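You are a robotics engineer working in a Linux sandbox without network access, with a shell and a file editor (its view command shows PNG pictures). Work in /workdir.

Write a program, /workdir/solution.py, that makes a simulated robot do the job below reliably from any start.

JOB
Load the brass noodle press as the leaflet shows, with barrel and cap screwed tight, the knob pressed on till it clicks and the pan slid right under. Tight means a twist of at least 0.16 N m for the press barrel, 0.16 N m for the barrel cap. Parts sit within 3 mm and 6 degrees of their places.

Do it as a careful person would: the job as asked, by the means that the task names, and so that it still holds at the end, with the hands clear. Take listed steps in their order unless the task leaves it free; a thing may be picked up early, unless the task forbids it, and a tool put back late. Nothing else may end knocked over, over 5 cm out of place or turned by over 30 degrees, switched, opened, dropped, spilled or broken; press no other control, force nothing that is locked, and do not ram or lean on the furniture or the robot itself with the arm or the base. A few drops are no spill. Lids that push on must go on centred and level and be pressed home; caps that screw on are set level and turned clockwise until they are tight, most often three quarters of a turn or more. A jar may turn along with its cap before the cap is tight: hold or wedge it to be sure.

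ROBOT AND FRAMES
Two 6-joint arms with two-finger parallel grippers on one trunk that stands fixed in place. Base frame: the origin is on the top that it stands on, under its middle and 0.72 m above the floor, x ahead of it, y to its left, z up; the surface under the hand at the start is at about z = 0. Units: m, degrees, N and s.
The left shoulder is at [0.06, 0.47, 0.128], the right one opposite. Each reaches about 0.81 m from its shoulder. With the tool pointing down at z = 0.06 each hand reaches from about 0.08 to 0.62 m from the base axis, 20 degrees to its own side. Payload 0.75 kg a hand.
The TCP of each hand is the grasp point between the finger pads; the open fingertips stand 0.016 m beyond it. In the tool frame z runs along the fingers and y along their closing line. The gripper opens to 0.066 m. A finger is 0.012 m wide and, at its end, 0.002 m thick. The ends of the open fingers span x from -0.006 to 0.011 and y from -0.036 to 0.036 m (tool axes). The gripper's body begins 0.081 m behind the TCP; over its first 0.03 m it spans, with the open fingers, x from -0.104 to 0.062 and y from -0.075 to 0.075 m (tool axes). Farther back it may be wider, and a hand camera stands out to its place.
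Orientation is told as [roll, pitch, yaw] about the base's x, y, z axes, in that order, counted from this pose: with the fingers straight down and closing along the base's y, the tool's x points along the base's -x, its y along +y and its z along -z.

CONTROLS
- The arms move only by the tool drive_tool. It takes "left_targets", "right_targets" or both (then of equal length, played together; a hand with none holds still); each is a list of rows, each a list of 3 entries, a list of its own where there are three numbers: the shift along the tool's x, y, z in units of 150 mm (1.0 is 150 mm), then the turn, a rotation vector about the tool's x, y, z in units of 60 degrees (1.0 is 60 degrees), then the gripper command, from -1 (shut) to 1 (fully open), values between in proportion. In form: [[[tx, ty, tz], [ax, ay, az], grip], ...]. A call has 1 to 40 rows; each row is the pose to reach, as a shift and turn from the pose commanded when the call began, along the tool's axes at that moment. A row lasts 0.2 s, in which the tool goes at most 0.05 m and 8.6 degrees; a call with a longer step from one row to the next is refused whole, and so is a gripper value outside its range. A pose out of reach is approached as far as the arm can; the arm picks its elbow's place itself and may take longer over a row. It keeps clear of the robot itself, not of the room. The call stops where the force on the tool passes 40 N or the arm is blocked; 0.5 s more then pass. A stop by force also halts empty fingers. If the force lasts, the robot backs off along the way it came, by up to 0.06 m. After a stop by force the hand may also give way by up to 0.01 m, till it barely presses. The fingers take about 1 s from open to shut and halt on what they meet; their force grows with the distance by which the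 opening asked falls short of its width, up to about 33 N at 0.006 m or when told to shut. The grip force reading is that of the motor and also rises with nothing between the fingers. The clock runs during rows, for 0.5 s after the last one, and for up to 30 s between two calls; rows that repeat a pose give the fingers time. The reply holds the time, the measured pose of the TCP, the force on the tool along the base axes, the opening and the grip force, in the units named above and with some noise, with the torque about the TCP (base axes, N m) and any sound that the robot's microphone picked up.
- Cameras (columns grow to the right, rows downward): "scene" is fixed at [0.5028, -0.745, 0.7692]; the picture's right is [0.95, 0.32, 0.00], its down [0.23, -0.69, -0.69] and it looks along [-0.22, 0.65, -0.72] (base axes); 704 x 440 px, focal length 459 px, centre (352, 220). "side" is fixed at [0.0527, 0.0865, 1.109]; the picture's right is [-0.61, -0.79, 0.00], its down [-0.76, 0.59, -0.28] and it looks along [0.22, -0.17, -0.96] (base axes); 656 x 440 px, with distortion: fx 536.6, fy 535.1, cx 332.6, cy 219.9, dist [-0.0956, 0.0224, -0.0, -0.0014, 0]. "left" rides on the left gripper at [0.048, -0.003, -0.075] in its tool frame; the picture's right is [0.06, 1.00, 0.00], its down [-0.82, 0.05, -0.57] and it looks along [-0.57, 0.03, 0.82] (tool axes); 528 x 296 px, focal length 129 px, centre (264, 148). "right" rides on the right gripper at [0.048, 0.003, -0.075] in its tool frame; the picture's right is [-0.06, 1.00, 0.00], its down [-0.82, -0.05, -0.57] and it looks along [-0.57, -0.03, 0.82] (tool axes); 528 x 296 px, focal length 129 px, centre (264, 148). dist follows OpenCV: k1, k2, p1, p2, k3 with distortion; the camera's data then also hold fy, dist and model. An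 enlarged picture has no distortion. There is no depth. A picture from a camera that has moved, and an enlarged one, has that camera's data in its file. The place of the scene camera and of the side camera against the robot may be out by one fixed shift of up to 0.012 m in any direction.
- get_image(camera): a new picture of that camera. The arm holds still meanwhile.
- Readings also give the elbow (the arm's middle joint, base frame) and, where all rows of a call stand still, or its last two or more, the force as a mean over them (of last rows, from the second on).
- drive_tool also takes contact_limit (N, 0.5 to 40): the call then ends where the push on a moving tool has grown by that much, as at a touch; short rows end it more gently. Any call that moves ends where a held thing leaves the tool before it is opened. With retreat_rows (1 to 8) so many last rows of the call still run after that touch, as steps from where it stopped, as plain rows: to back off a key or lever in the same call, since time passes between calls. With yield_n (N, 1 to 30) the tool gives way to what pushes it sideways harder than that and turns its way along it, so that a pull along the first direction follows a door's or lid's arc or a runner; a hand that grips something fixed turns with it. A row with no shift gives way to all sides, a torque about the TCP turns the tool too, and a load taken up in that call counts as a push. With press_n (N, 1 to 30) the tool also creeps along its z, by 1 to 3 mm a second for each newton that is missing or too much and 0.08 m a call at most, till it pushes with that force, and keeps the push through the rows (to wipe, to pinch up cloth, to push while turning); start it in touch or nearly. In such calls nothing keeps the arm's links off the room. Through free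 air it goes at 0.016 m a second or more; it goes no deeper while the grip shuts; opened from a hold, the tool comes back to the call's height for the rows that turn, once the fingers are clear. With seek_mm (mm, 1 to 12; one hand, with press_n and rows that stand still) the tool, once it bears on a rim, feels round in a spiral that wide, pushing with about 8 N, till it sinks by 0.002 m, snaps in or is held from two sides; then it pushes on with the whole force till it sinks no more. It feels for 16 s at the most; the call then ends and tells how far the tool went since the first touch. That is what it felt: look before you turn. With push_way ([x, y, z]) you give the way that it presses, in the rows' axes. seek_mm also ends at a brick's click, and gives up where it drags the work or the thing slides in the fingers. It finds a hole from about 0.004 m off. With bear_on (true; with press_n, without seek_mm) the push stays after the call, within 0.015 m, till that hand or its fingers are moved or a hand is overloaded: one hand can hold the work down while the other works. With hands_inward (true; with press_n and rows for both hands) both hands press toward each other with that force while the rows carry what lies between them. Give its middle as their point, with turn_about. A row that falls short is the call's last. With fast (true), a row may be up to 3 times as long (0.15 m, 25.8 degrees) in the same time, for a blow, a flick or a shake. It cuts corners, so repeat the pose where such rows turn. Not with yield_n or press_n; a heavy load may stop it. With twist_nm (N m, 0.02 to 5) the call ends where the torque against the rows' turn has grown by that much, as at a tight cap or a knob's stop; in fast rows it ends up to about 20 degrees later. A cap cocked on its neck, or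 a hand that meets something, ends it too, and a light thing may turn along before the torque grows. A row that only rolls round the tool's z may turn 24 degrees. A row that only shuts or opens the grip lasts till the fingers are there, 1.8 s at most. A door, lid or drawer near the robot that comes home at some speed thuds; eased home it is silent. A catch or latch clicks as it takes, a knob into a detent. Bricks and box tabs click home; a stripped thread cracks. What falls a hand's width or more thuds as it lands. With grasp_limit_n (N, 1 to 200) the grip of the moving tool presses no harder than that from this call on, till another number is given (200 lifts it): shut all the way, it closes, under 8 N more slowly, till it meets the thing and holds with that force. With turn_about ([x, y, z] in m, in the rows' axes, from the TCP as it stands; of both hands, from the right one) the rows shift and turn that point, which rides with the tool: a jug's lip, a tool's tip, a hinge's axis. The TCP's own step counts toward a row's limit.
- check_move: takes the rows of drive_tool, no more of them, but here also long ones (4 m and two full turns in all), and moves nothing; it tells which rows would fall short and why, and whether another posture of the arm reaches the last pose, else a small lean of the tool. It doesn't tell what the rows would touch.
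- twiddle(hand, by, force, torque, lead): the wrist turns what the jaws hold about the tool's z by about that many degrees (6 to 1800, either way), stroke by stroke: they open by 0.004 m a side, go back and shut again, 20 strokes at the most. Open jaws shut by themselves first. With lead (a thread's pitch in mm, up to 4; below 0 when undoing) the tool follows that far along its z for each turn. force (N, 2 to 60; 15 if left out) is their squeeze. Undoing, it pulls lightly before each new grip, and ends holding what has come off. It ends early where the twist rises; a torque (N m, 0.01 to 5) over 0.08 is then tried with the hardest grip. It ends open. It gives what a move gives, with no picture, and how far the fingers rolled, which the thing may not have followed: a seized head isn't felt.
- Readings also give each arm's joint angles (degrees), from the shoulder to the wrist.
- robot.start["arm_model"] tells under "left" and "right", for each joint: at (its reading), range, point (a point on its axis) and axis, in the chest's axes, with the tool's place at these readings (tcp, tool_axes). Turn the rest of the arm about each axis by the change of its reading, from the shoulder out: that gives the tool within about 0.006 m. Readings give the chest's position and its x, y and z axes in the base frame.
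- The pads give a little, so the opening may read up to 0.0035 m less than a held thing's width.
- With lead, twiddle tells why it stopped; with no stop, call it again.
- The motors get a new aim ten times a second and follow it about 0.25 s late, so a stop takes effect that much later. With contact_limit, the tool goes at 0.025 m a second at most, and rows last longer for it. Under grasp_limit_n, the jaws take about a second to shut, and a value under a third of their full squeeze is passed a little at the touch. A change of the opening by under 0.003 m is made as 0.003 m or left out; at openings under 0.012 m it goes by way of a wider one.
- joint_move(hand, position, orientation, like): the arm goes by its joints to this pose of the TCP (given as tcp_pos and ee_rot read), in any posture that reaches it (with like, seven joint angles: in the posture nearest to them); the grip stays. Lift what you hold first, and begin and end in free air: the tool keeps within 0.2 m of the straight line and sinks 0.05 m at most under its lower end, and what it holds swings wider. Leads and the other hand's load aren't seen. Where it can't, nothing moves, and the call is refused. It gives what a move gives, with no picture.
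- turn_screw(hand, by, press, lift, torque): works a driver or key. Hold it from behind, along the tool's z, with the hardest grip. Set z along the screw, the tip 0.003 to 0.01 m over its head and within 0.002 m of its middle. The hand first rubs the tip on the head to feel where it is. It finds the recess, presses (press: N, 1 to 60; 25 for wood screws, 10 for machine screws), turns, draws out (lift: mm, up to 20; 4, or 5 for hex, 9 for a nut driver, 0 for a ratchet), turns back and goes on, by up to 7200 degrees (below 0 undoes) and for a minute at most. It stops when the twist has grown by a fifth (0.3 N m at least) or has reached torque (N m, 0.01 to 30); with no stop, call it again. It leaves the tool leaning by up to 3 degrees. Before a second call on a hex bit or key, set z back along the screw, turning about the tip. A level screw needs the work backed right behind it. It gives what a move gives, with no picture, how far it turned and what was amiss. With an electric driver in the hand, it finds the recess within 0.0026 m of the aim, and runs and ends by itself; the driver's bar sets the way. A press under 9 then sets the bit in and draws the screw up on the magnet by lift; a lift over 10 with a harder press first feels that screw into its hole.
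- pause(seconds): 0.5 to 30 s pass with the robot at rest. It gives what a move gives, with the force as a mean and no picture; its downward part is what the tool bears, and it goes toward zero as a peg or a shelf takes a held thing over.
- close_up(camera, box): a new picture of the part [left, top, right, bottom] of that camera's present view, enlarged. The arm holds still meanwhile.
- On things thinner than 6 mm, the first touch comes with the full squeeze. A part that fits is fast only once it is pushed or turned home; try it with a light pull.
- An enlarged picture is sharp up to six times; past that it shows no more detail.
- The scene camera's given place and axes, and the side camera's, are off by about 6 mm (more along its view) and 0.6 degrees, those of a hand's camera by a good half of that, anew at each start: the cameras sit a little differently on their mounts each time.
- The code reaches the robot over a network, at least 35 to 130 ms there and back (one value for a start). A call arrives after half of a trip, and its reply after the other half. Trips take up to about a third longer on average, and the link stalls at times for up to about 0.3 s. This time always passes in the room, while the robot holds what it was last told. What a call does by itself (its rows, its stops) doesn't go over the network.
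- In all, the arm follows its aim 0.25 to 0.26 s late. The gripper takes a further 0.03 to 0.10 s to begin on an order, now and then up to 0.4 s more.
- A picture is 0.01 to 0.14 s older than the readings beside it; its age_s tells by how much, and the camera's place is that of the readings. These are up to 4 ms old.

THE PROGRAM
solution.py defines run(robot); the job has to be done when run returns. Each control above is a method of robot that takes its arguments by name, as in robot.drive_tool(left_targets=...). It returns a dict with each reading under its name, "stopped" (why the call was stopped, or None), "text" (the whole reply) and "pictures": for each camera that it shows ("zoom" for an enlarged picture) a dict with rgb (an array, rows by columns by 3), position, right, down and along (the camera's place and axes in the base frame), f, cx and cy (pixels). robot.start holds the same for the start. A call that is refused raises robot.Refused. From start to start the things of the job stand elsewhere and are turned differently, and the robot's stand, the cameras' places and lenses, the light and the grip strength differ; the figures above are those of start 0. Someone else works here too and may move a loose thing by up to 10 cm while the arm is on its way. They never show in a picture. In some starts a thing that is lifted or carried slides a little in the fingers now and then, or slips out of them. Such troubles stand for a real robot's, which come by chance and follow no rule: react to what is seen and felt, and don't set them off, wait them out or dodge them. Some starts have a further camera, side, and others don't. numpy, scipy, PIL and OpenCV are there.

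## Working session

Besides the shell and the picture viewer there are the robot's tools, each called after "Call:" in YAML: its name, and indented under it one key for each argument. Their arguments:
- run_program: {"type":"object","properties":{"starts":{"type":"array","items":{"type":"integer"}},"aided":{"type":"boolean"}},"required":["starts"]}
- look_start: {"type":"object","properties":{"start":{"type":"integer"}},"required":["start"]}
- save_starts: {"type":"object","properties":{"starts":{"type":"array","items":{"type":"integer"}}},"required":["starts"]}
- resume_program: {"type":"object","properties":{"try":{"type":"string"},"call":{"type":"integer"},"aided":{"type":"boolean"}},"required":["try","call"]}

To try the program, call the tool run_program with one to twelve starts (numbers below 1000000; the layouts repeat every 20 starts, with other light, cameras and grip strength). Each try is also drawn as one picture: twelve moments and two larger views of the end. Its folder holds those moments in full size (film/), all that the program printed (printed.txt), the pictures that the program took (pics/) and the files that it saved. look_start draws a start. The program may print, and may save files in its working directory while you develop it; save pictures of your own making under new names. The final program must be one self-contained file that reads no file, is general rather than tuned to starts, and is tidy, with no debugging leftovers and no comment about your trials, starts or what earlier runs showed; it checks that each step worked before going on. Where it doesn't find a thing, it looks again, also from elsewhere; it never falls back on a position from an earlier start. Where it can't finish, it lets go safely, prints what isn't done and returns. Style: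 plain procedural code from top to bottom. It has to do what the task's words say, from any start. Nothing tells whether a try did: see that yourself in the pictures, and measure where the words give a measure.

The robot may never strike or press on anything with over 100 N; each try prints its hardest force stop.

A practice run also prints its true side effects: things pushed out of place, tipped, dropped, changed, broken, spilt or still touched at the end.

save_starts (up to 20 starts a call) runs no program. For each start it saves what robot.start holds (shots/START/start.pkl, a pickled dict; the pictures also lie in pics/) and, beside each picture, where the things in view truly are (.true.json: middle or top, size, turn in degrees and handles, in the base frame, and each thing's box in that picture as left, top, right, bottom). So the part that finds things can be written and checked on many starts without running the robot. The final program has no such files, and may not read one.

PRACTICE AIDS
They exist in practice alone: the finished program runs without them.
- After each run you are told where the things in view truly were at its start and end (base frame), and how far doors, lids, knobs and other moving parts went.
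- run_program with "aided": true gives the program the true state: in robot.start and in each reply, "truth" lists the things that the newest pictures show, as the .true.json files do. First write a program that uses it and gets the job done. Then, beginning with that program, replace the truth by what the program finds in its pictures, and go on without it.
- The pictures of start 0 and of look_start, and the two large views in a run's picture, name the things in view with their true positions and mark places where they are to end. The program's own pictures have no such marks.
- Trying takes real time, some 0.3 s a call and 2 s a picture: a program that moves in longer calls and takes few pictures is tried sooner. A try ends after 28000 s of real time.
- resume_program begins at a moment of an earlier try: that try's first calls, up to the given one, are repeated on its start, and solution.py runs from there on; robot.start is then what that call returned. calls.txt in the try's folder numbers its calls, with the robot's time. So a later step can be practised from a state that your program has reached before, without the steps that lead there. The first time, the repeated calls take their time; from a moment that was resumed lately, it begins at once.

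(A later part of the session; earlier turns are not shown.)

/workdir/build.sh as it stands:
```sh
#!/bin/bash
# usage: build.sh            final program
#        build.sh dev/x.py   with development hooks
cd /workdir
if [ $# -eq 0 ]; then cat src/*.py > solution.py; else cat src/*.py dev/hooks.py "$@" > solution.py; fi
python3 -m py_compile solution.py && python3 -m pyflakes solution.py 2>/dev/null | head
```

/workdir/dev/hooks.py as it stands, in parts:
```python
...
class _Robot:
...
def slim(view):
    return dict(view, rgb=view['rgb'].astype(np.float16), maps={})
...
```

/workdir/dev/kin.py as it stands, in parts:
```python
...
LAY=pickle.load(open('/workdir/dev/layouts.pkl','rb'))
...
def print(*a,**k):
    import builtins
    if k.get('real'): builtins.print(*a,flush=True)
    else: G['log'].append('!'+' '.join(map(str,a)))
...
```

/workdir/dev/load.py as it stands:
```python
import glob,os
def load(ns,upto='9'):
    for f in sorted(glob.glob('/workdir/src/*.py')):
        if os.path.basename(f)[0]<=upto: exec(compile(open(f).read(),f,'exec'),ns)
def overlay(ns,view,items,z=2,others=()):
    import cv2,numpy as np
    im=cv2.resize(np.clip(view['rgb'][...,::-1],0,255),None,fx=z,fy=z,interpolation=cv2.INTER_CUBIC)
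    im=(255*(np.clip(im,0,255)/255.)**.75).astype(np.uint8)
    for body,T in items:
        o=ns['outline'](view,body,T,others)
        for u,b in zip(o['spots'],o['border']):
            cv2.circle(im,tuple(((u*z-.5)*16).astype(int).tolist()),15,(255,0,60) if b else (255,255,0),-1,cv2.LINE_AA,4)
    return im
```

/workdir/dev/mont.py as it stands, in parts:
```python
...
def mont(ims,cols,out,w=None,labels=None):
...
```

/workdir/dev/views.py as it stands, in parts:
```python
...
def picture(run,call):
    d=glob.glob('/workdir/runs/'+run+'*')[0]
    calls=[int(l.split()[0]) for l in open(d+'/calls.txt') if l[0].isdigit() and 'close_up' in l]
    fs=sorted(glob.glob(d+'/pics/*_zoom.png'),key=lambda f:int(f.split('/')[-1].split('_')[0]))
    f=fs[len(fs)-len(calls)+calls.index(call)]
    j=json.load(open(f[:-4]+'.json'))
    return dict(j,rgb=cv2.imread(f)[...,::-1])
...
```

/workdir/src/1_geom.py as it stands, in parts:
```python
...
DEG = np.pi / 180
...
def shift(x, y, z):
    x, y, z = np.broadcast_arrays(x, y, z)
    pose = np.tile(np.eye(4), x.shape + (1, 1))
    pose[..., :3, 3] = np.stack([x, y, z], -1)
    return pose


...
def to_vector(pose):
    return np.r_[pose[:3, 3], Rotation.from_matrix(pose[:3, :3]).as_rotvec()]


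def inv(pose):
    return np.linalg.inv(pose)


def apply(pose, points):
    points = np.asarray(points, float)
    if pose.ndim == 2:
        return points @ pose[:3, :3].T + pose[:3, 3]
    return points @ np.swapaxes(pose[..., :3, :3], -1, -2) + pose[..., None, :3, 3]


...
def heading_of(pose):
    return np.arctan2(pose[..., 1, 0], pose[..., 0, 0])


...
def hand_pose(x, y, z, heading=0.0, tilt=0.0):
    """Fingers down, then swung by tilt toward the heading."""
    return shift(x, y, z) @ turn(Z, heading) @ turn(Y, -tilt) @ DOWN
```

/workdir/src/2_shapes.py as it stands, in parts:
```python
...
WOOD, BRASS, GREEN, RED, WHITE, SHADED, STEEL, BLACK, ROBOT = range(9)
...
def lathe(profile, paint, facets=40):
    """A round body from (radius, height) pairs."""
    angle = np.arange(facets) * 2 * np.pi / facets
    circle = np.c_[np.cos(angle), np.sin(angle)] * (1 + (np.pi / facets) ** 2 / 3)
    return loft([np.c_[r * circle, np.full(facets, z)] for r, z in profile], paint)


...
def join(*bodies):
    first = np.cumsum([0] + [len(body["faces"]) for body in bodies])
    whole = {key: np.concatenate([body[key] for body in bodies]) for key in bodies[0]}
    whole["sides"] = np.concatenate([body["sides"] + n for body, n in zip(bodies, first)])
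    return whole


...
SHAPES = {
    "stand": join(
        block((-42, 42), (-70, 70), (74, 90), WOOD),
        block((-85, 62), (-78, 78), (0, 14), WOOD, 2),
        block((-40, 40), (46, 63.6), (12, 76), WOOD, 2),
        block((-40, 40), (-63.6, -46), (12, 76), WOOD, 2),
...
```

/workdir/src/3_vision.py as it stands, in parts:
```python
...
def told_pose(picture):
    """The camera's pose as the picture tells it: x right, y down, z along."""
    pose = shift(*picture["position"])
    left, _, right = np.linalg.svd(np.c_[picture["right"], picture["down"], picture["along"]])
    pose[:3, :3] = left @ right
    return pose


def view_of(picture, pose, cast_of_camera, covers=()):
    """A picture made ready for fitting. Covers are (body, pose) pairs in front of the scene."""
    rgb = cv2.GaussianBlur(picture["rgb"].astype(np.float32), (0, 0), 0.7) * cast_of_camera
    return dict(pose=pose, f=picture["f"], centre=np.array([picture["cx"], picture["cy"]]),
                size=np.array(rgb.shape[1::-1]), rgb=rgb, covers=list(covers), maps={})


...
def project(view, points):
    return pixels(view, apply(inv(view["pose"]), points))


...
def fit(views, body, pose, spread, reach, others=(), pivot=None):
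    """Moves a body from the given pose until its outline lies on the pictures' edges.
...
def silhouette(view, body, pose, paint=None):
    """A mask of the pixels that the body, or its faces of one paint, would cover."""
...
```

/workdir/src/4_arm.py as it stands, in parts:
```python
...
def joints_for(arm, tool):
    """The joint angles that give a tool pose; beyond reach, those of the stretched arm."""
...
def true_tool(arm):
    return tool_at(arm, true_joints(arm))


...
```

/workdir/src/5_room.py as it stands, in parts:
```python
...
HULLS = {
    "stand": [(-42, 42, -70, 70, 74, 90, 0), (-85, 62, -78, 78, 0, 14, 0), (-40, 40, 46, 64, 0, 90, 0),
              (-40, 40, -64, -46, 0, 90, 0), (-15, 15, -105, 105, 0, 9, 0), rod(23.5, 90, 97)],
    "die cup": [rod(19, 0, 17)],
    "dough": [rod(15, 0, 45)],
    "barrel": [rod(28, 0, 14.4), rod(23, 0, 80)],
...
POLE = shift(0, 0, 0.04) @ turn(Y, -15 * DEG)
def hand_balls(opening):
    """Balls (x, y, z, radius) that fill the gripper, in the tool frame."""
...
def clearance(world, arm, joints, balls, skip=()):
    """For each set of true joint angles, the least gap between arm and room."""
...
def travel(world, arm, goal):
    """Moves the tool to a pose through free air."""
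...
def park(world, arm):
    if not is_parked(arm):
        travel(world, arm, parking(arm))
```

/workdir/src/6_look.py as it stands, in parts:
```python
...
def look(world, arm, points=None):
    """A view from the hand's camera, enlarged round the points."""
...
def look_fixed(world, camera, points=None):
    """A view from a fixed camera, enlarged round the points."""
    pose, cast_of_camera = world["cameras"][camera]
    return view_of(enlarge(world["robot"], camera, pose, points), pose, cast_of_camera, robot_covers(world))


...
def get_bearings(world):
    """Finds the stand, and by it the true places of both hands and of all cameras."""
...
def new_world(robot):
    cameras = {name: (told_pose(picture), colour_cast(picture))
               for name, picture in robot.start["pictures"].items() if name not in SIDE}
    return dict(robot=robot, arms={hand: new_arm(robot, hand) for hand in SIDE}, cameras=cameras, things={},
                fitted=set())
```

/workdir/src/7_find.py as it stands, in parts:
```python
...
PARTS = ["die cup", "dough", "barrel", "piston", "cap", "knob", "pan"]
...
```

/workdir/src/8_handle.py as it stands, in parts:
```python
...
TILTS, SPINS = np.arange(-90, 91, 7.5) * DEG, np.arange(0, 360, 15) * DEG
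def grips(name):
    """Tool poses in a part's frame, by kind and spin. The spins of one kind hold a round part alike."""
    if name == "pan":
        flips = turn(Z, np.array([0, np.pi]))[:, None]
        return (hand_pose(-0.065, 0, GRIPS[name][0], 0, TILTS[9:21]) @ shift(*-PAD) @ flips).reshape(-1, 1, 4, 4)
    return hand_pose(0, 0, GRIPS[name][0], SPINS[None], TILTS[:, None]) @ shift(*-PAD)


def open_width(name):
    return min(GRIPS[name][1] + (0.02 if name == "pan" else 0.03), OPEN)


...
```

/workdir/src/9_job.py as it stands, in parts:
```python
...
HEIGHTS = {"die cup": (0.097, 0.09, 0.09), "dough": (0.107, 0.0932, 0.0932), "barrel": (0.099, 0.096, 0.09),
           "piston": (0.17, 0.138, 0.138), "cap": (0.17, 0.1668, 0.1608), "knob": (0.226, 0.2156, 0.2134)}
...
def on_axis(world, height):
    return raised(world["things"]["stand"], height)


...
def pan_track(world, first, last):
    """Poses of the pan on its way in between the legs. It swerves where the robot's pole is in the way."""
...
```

```bash
cd /workdir/dev; tail -1 k1.txt; cat > t12.py <<'E'
import kin
from kin import *
w=copy.deepcopy(LAY[1]); w['fitted']=set()
for n in PARTS[:-1]: w['things'][n]=on_axis(w,HEIGHTS[n][2])
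arm=w['arms']['right']
S=w['things']['stand']
track=pan_track(w,-0.104,-0.0037)
for along in (-0.005,0.01,0.025):
  print('along',along,'tilts',(TILTS[9:21]/DEG).round(),real=1)
  for t in track:
    choices=shift(-along,0,0)@grips('pan')[:,0]
    J=joints_for(arm,t@choices)
    g=clearance(w,arm,J,hand_balls(open_width('pan')),['pan'])*1000
    print('%4.0f %3.0f %3.0f'%(*((inv(S)@t)[:2,3]*1000),heading_of(t)/DEG),' '.join('%3.0f'%v for v in g[:12]),'|',' '.join('%3.0f'%v for v in g[12:]),real=1)
E
python3 t12.py
```

```text
19 [0.33 0.  ] die[l-8] gap 0 steer/creep/enter/put_in dou[l-15] bar[l52] pis[l-38] cap[l-23] kno[l-53] pan[r8 gr8@-47 gr15@-28]
along -0.005 tilts [-22. -15.  -7.   0.   7.  15.  22.  30.  38.  45.  52.  60.]
-104 -30  20 -25 -16  -1  12  13  12  14  19  26  31  32  30 |  22  17  13  12  13  12  14  19  26  31  16  -4
 -96 -30  12 -33 -20  -8   8   4   3   3   3   7  13  20  20 |  15  22  14   8   4   3   3   3   7  13  16  -4
 -89 -28   0 -33 -26 -18  -0  -1 -11 -18 -20 -19 -19 -13  -5 |   9  15  15  10  -1 -11 -18 -20 -19 -19 -13  -5
 -81 -26   0 -35 -33 -25  -8   5  -7 -16 -22 -20 -22 -19 -12 |   1  18  16  15   5  -7 -16 -22 -20 -22 -19 -12
 -73  -4   6 -36 -37 -28 -16  -1  -9 -21 -30 -29 -31 -27 -18 | -12  11   9   8   3  -9 -21 -30 -29 -31 -27 -18
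 -65  -4   6 -36 -36 -31 -23  -7  -2 -14 -25 -30 -26 -30 -24 | -20   6  10  10   9  -2 -14 -25 -30 -26 -30 -24
 -58  -3   4 -33 -31 -33 -24 -14  -0  -6 -19 -30 -35 -31 -34 | -28  -2   6   4   4   5  -6 -19 -30 -35 -31 -34
 -50  -2   2 -35 -31 -33 -29 -21  -3  -2 -10 -22 -33 -39 -35 | -35 -10   5  -2  -2  -3  -2 -10 -22 -33 -39 -35
 -42   0   0 -43 -33 -29 -33 -27 -10   0  -9 -14 -22 -31 -34 | -43 -17  -1  -6 -10  -9  -9 -10 -14 -22 -31 -34
 -35   0   0 -46 -32 -31 -32 -28 -16   3  -5 -14 -15 -25 -32 | -46 -25  -8  -3 -10  -8 -10 -10 -14 -15 -25 -32
 -27   0   0 -46 -33 -33 -29 -28 -19  -4  -2 -12 -14 -18 -26 | -46 -33 -15  -4  -8 -10 -10  -9 -12 -14 -18 -26
 -19   0   0 -47 -41 -30 -32 -28 -19  -9  -1 -10 -14 -14 -23 | -47 -41 -22  -9  -4 -10  -8 -10 -10 -14 -15 -23
 -11   0   0 -49 -45 -31 -33 -31 -19 -11   2  -7 -14 -14 -23 | -49 -45 -28 -16  -7  -8 -10 -10 -12 -14 -19 -24
  -4   0   0 -49 -45 -33 -30 -32 -24 -12  -3  -3 -13 -13 -23 | -49 -45 -31 -23 -13  -5 -10  -9 -13 -17 -21 -27
along 0.01 tilts [-22. -15.  -7.   0.   7.  15.  22.  30.  38.  45.  52.  60.]
-104 -30  20 -11  -2  12  13  12  15  20  28  36  36  37  30 |  15  13  12  13  12  15  20  28  35  35  16  -4
 -96 -30  12 -19  -9   7   4   4   3   4   8  15  23  24  25 |  20  13   7   4   4   3   4   8  15  23  16  -4
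 -89 -28   0 -26 -17  -3  -2 -12 -19 -19 -20 -18 -11  -2  -1 |  10   9   9  -2 -12 -19 -19 -20 -18 -11  -2  -4
 -81 -26   0 -32 -22 -11   3  -8 -17 -22 -19 -22 -18  -9  -2 |  11  10  10   3  -8 -17 -22 -19 -22 -18  -9  -4
 -73  -4   6 -37 -29 -19  -2 -11 -22 -30 -27 -31 -25 -15  -6 |   3   3   3  -1 -11 -22 -30 -27 -31 -25 -15  -5
 -65  -4   6 -35 -34 -26  -9  -4 -16 -26 -30 -27 -29 -21 -11 |  -5   7   6   4  -4 -16 -26 -30 -27 -29 -21 -11
 -58  -3   4 -33 -34 -28 -16  -2  -8 -20 -32 -34 -33 -32 -22 | -13   8   4   4   4  -8 -20 -32 -34 -33 -32 -22
 -50  -2   2 -33 -33 -29 -22  -7  -2 -12 -24 -36 -35 -38 -33 | -20   5  -1  -2  -2  -2 -12 -24 -36 -35 -38 -33
 -42   0   0 -32 -30 -33 -24 -14  -2  -7 -14 -25 -33 -31 -34 | -28  -2  -4 -10  -9  -9 -10 -14 -25 -33 -31 -34
 -35   0   0 -36 -31 -32 -29 -21  -4  -2 -11 -18 -28 -34 -30 | -36 -10  -0  -9 -10 -10  -9 -11 -18 -28 -34 -30
 -27   0   0 -44 -33 -29 -33 -28 -11   1  -9 -14 -22 -30 -34 | -44 -18  -1  -6 -10  -9  -9 -10 -14 -22 -30 -34
 -19   0   0 -46 -32 -32 -32 -28 -17   2  -5 -14 -15 -24 -32 | -46 -26  -8  -3  -9  -9 -10 -10 -14 -15 -24 -32
 -11   0   0 -46 -33 -33 -28 -28 -19  -4  -2 -12 -14 -17 -26 | -46 -33 -16  -4  -7 -10 -10 -10 -12 -14 -17 -26
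  -4   0   0 -47 -41 -30 -32 -28 -19  -9  -1 -10 -14 -14 -23 | -47 -41 -23 -10  -4 -10  -9 -10 -10 -14 -16 -23
along 0.025 tilts [-22. -15.  -7.   0.   7.  15.  22.  30.  38.  45.  52.  60.]
-104 -30  20   3  12  12  13  16  21  29  38  38  38  39  30 |  12  12  12  13  16  21  29  38  41  36  16  -4
 -96 -30  12  -4   6   3   4   3   4   9  16  25  29  29  30 |  11   6   3   4   3   4   9  16  25  29  16  -4
 -89 -28   0 -13  -4  -4 -13 -19 -19 -20 -18 -10   0   5   5 |   7   7  -4 -13 -19 -19 -20 -18 -10   0   5  -4
 -81 -26   0 -21 -12   2  -9 -18 -22 -19 -22 -16  -7   1   0 |   6   6   2  -9 -18 -22 -19 -22 -16  -7   3  -4
 -73  -4   6 -28 -18  -5 -12 -24 -30 -25 -30 -23 -12  -6  -7 |  -3  -3  -3 -12 -24 -30 -25 -30 -23 -12  -4  -4
 -65  -4   6 -33 -22 -12  -5 -17 -27 -29 -28 -28 -19  -8  -6 |   0   0  -1  -5 -17 -27 -29 -28 -28 -19  -8  -4
 -58  -3   4 -34 -28 -19  -4  -9 -22 -33 -32 -34 -30 -19 -10 |   2   2   1  -2  -9 -22 -33 -32 -34 -30 -19  -9
 -50  -2   2 -33 -32 -25  -8  -5 -13 -26 -39 -31 -41 -29 -18 |  -5   1  -2  -2  -2 -13 -26 -39 -31 -41 -29 -18
 -42   0   0 -32 -33 -28 -16  -5  -8 -16 -28 -34 -29 -34 -26 | -13  -2  -9 -10 -10 -10 -16 -28 -34 -29 -34 -26
 -35   0   0 -33 -33 -29 -23  -7  -3  -9 -21 -31 -33 -32 -32 | -21   3  -7 -10 -10  -8 -10 -21 -31 -33 -32 -32
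 -27   0   0 -33 -31 -33 -24 -15  -2  -7 -14 -25 -33 -31 -34 | -29  -3  -4 -10  -9  -9 -10 -14 -25 -33 -31 -34
 -19   0   0 -36 -31 -32 -30 -22  -4  -2 -11 -18 -28 -34 -30 | -36 -11  -0  -9 -10 -10  -9 -11 -18 -28 -34 -30
 -11   0   0 -44 -33 -28 -33 -28 -11   1  -8 -14 -21 -30 -34 | -44 -18  -1  -6 -10  -9  -9 -10 -14 -21 -30 -34
  -4   0   0 -46 -32 -32 -32 -28 -17   2  -5 -14 -14 -24 -31 | -46 -26  -9  -2  -9  -9 -10 -10 -14 -14 -24 -31
```

View /workdir/runs/035_start41/film.png

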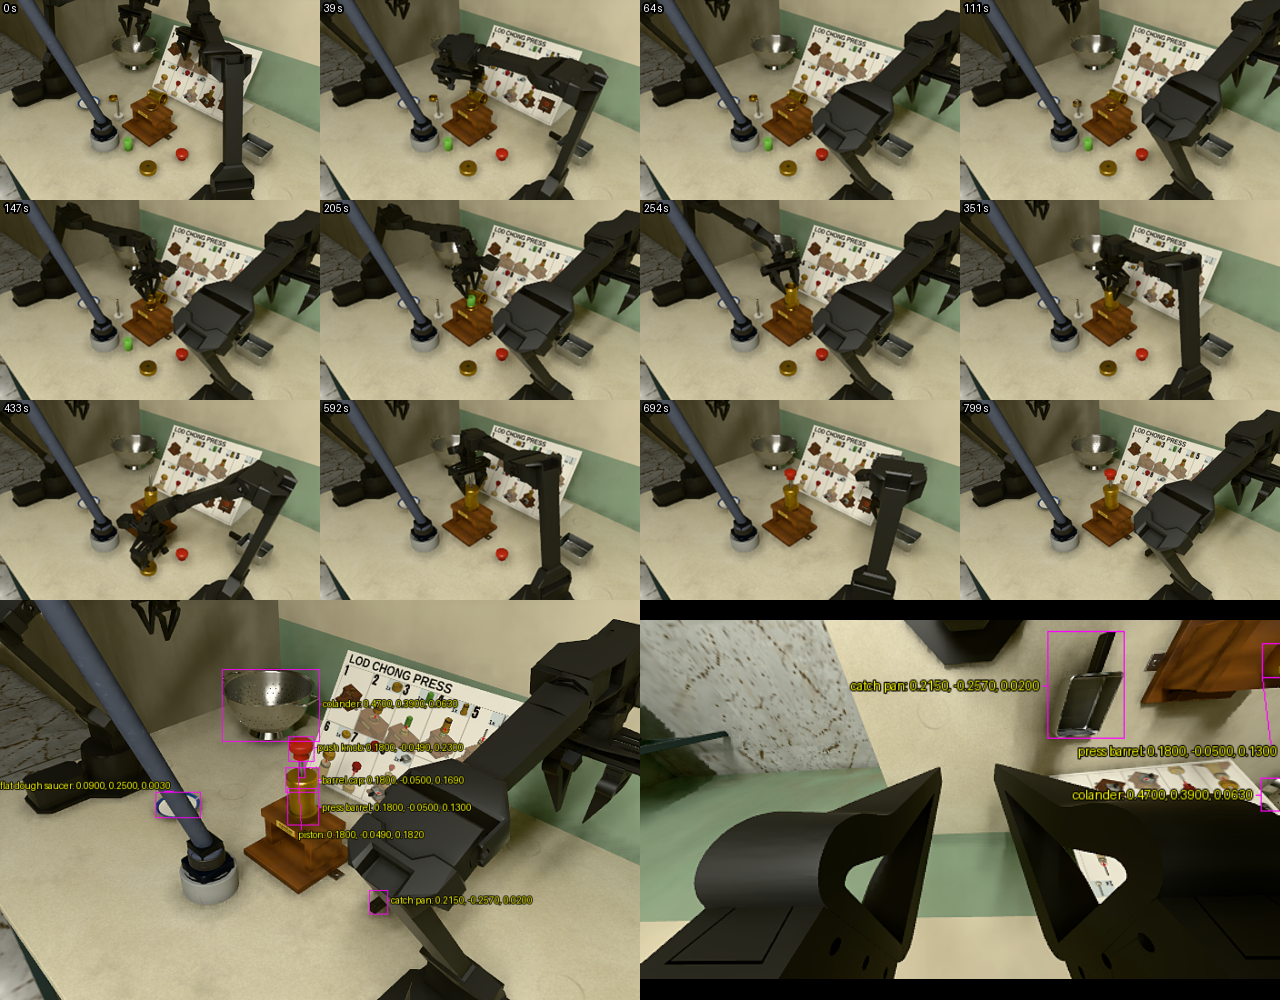

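```bash
cd /workdir && ls runs/035_start41/pics | head -30; ls runs/035_start41/film; cat dev/views.py; cat start0/pics/000_side.json | head -30
```

```text
000_left.json
000_left.png
000_right.json
000_right.png
000_scene.json
000_scene.png
000_side.json
000_side.png
006_zoom.json
006_zoom.png
007_zoom.json
007_zoom.png
008_zoom.json
008_zoom.png
010_zoom.json
010_zoom.png
013_zoom.json
013_zoom.png
015_zoom.json
015_zoom.png
018_zoom.json
018_zoom.png
020_zoom.json
020_zoom.png
023_zoom.json
023_zoom.png
025_zoom.json
025_zoom.png
028_zoom.json
028_zoom.png
00_0s.png
01_39s.png
02_64s.png
03_111s.png
04_147s.png
05_205s.png
06_254s.png
07_351s.png
08_433s.png
09_592s.png
10_692s.png
11_799s.png
from data import *
def picture(run,call):
    d=glob.glob('/workdir/runs/'+run+'*')[0]
    calls=[int(l.split()[0]) for l in open(d+'/calls.txt') if l[0].isdigit() and 'close_up' in l]
    fs=sorted(glob.glob(d+'/pics/*_zoom.png'),key=lambda f:int(f.split('/')[-1].split('_')[0]))
    f=fs[len(fs)-len(calls)+calls.index(call)]
    j=json.load(open(f[:-4]+'.json'))
    return dict(j,rgb=cv2.imread(f)[...,::-1])
def world_of(run,ck):
    d=glob.glob('/workdir/runs/'+run+'*')[0]
    w,n,start=pickle.load(open(d+'/ck_%s.pkl'%ck,'rb')); return w,start
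def hand_view(w,hand,pic,opening):
    arm=dict(w['arms'][hand],opening=opening); camera=arm['camera']@arm['mount']
    read=joints_for(arm,told_pose(pic)@inv(arm['camera'])); tool=tool_at(arm,read+arm['offsets'])
    return dict(view_of(pic,tool@camera,arm['cast'],[(fingers(opening),tool)]),read=read,tool=tool)
{"position": [0.0527, 0.0865, 1.109], "right": [-0.6089, -0.7932, 0.0], "down": [-0.7626, 0.5854, -0.2753], "along": [0.2183, -0.1676, -0.9614], "f": 536.6, "cx": 332.6, "cy": 219.9, "fy": 535.1, "dist": [-0.0956, 0.0224, -0.0, -0.0014, 0], "model": "radial", "age_s": 0.091}
```

View /workdir/start0/pics/000_side.png

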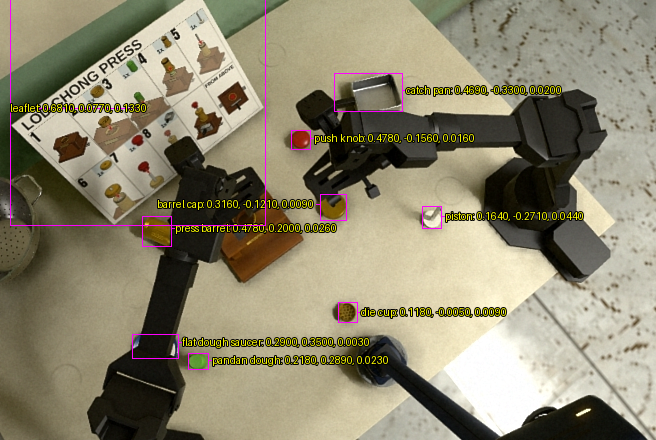

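```bash
cd /workdir && cat > dev/m1.py <<'E'
def run(robot):
    robot=_Robot(robot)
    world=new_world(robot); get_bearings(world)
    arm=world['arms']['right']; out=[]
    for pose in [hand_pose(0.3,-0.2,0.2,0),hand_pose(0.3,-0.2,0.2,110*DEG),hand_pose(0.25,-0.2,0.25,40*DEG,80*DEG),hand_pose(0.3,-0.2,0.2,-70*DEG)]:
        travel(world,arm,pose)
        T=true_tool(arm)
        for c in world['cameras']:
            v=look_fixed(world,c,apply(T,[(x,y,z) for x in(-.12,.07) for y in(-.08,.08) for z in(-.2,.02)]))
            out.append((slim(v),T,arm['opening']))
    park(world,arm)
    for c in world['cameras']:
        out.append((slim(look_fixed(world,c,[(-.1,-.06,0.3),(0.06,.06,0),(0.06,-.06,0)])),None,0))
    arm=world['arms']['right']
    travel(world,arm,hand_pose(0.12,-0.25,0.12,115*DEG,60*DEG))
    out.append((slim(look(world,arm,[(-.1,-.06,0.25),(0.06,.06,0),(0.06,-.06,0)])),None,0))
    _pickle.dump(out,open('hand.pkl','wb'))
E
./build.sh dev/m1.py
```

```text
(no output)
```

Call:
run_program:
  starts: [0]

```text
start 0: the program ran to its end; ended at 70 s after 49 calls; force stops 0; side effects: none; picture: runs/036_start0/film.png
truly, at the start (base frame, m): die cup middle [0.118, -0.005, 0.009], turned 62.0 degrees; pandan dough middle [0.218, 0.289, 0.023], turned 11.0 degrees; piston middle [0.164, -0.271, 0.044], turned 170.0 degrees; catch pan middle [0.469, -0.33, 0.02], turned 157.0 degrees; press barrel middle [0.478, 0.2, 0.026], turned 30.0 degrees; barrel cap middle [0.316, -0.121, 0.009], turned -36.0 degrees; push knob middle [0.478, -0.156, 0.016], turned -50.0 degrees; flat dough saucer middle [0.29, 0.35, 0.003], turned -90.0 degrees; leaflet middle [0.681, 0.077, 0.133], turned -86.0 degrees
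truly, at the end (base frame, m): die cup middle [0.118, -0.005, 0.009], turned 62.0 degrees; pandan dough middle [0.218, 0.289, 0.023], turned 11.0 degrees; piston middle [0.164, -0.271, 0.044], turned 170.0 degrees; catch pan middle [0.469, -0.33, 0.02], turned 157.0 degrees; press barrel middle [0.478, 0.2, 0.026], turned 30.0 degrees; barrel cap middle [0.316, -0.121, 0.009], turned -36.0 degrees; push knob middle [0.478, -0.156, 0.016], turned -50.0 degrees; flat dough saucer middle [0.29, 0.35, 0.003], turned -90.0 degrees
```

```bash
cd /workdir && cat > dev/m2.py <<'E'
from data import *
out=pickle.load(open('/workdir/runs/036_start0/hand.pkl','rb'))
ims=[]
for v,T,op in out:
    im=(255*(np.clip(v['rgb'].astype(np.float32)[...,::-1],0,255)/255)**.5).astype(np.uint8).copy()
    m=np.zeros(im.shape[:2],np.uint8)
    if T is not None:
        b=hand_balls(op); P=apply(T,b[:,:3]); d=apply(inv(v['pose']),P)[:,2]
        for p,r in zip(project(v,P),b[:,3]*v['f']/d): cv2.circle(m,tuple(p.astype(int).tolist()),max(int(r),1),1,-1)
    else:
        for n,pose in [('pole',POLE),('pole foot',np.eye(4))]:
            for h in HULLS[n]: m|=silhouette(v,lathe([(0,h[4]),(h[6],h[4]),(h[6],min(h[5],400)),(0,min(h[5],400))],ROBOT),pose)
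    cs,_=cv2.findContours(m,cv2.RETR_LIST,cv2.CHAIN_APPROX_NONE); cv2.drawContours(im,cs,-1,(0,0,255),1)
    ims.append(im)
mont(ims[:8],3,'/workdir/dev/a.png',640); mont(ims[8:],2,'/workdir/dev/b.png',700)
E
cd dev && python3 m2.py
```

```text
(no output)
```

View /workdir/dev/a.png

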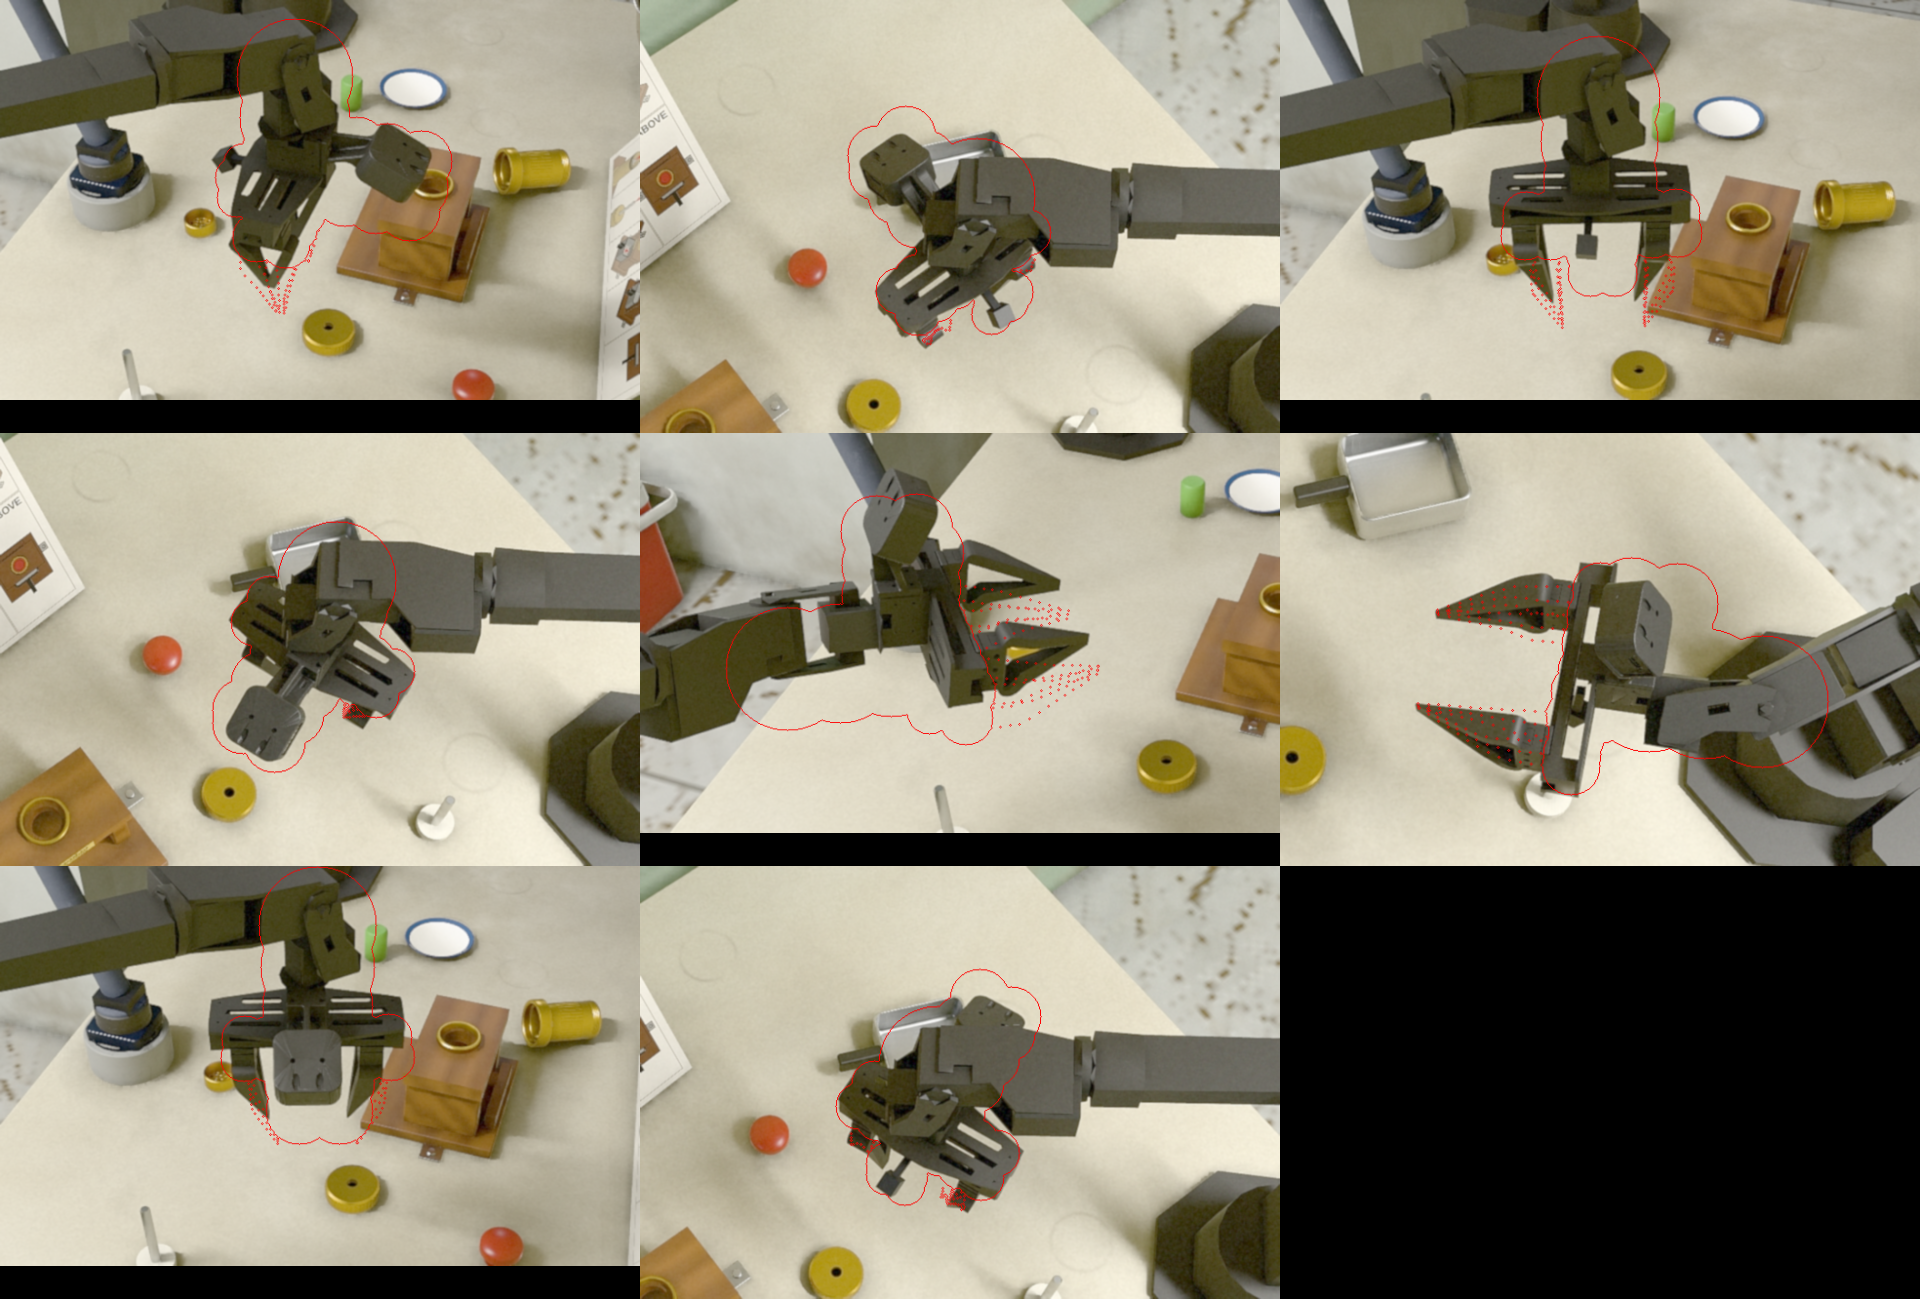

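View /workdir/dev/b.png

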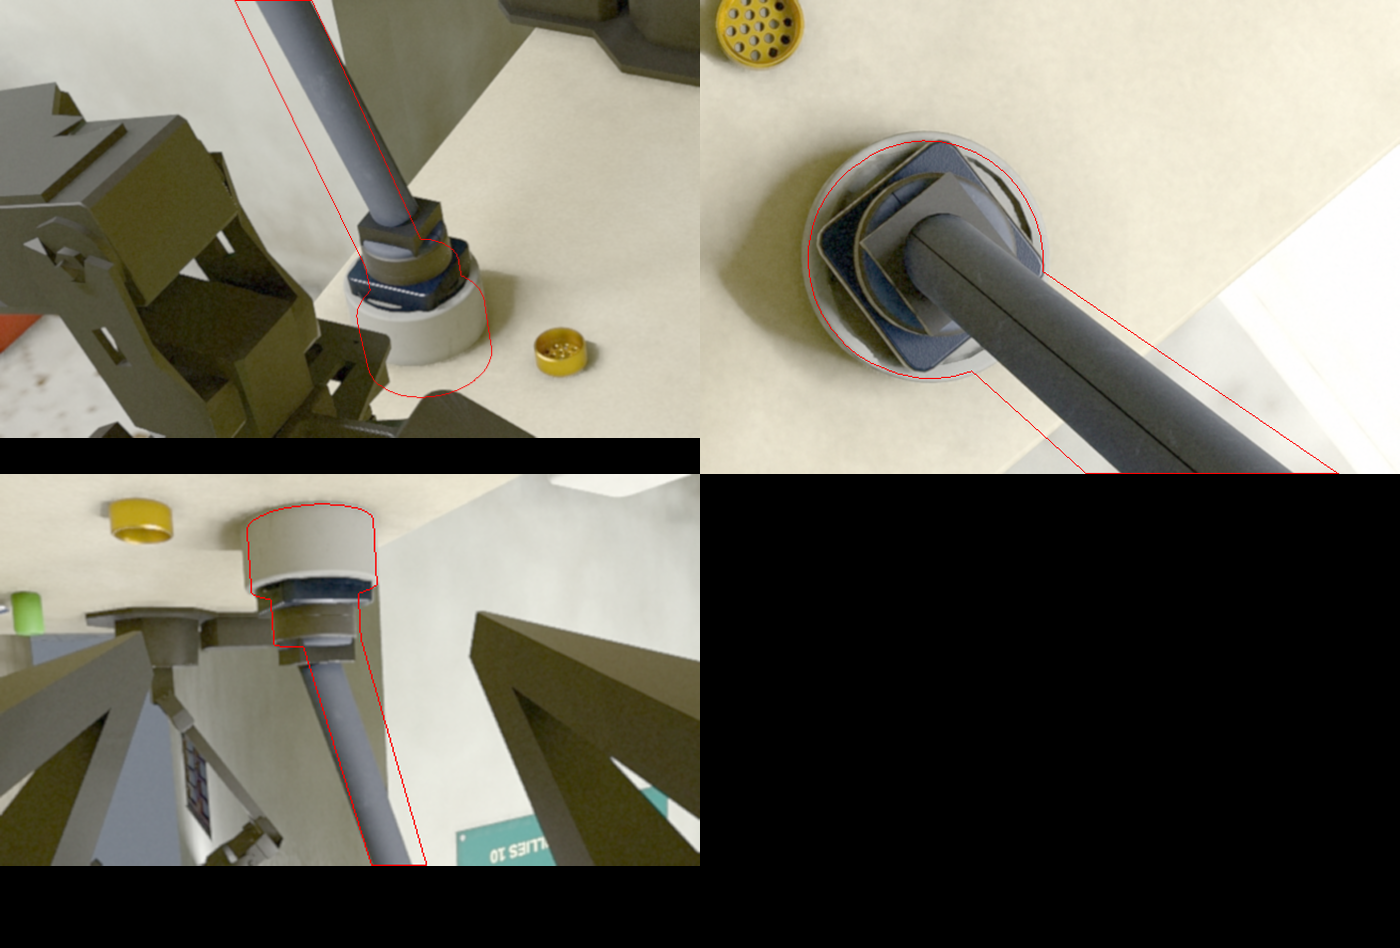

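```bash
cd /workdir && cat runs/036_start0/calls.txt | tr '\n' ';'; cat > dev/m3.py <<'E'
from views import *
load(globals())
out=pickle.load(open('/workdir/runs/036_start0/hand.pkl','rb'))
import sys
for c in (30,31):
    pic=picture('036',c); print(pic['position'],pic['f'])
print(out[0][0]['pose'],out[1][0]['pose'])
E
cd dev; python3 m3.py
```

```text
1 0.8 s joint_move;2 4.2 s drive_tool;3 5.0 s joint_move;4 8.0 s drive_tool;5 8.0 s close_up;6 8.3 s close_up;7 8.6 s close_up;8 11.4 s drive_tool;9 11.5 s close_up;10 14.5 s drive_tool;11 14.5 s close_up;12 17.3 s drive_tool;13 17.4 s close_up;14 19.8 s drive_tool;15 19.8 s close_up;16 22.6 s drive_tool;17 22.6 s close_up;18 25.7 s drive_tool;19 25.8 s close_up;20 29.2 s drive_tool;21 29.3 s close_up;22 31.7 s drive_tool;23 31.8 s close_up;24 34.2 s drive_tool;25 34.3 s close_up;26 36.9 s drive_tool;27 37.0 s close_up;28 39.5 s drive_tool;29 39.6 s close_up;30 43.4 s drive_tool;31 43.4 s close_up;32 43.6 s close_up;33 46.3 s drive_tool;34 46.4 s close_up;35 46.5 s close_up;36 50.3 s drive_tool;37 50.3 s close_up;38 50.4 s close_up;39 56.0 s drive_tool;40 56.1 s close_up;41 56.1 s close_up;42 60.8 s drive_tool;43 60.8 s close_up;44 60.9 s close_up;45 63.7 s drive_tool;46 63.7 s close_up;47 63.8 s close_up;48 69.6 s drive_tool;49 69.7 s close_up;Traceback (most recent call last):
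  File "/workdir/dev/m3.py", line 6, in <module>
    pic=picture('036',c); print(pic['position'],pic['f'])
  File "/workdir/dev/views.py", line 6, in picture
    f=fs[len(fs)-len(calls)+calls.index(call)]
                            ~~~~~~~~~~~^^^^^^
ValueError: 30 is not in list
```

```bash
cd /workdir && cat > dev/m3.py <<'E'
from views import *
load(globals())
out=pickle.load(open('/workdir/runs/036_start0/hand.pkl','rb'))
ims=[]
for c,k in ((31,0),(32,1)):
    pic=picture('036',c); P=told_pose(pic); print(pic['position'],pic['f'])
    print('now',out[k][0]['pose'][:3,3],to_vector(out[k][0]['pose']@inv(P))[3:]/DEG)
    v=view_of(pic,out[k][0]['pose'],np.float32(1))
    S=shift(.38,.05,0)
    ims.append(overlay(globals(),v,[(SHAPES['stand'],S)]))
    v=view_of(pic,P,np.float32(1))
    f=fit([v],SHAPES['stand'],S,[0.015]*3+[0.01]*3,0.02); print(f['score'],f['pose'][:3,3])
    ims.append(overlay(globals(),v,[(SHAPES['stand'],f['pose'])]))
mont(ims,2,'/workdir/dev/a.png',700)
E
cd dev; python3 m3.py
```

```text
[0.5028, -0.745, 0.7692] 1637.0
now [ 0.49 -0.74  0.77] [-0.    0.   -0.06]
0.8361919847428292 [0.38 0.06 0.02]
[0.0527, 0.0865, 1.109] 1536.0
now [0.05 0.09 1.11] [-0.04  0.49 -0.04]
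0.8979422076391576 [0.39 0.05 0.  ]
```

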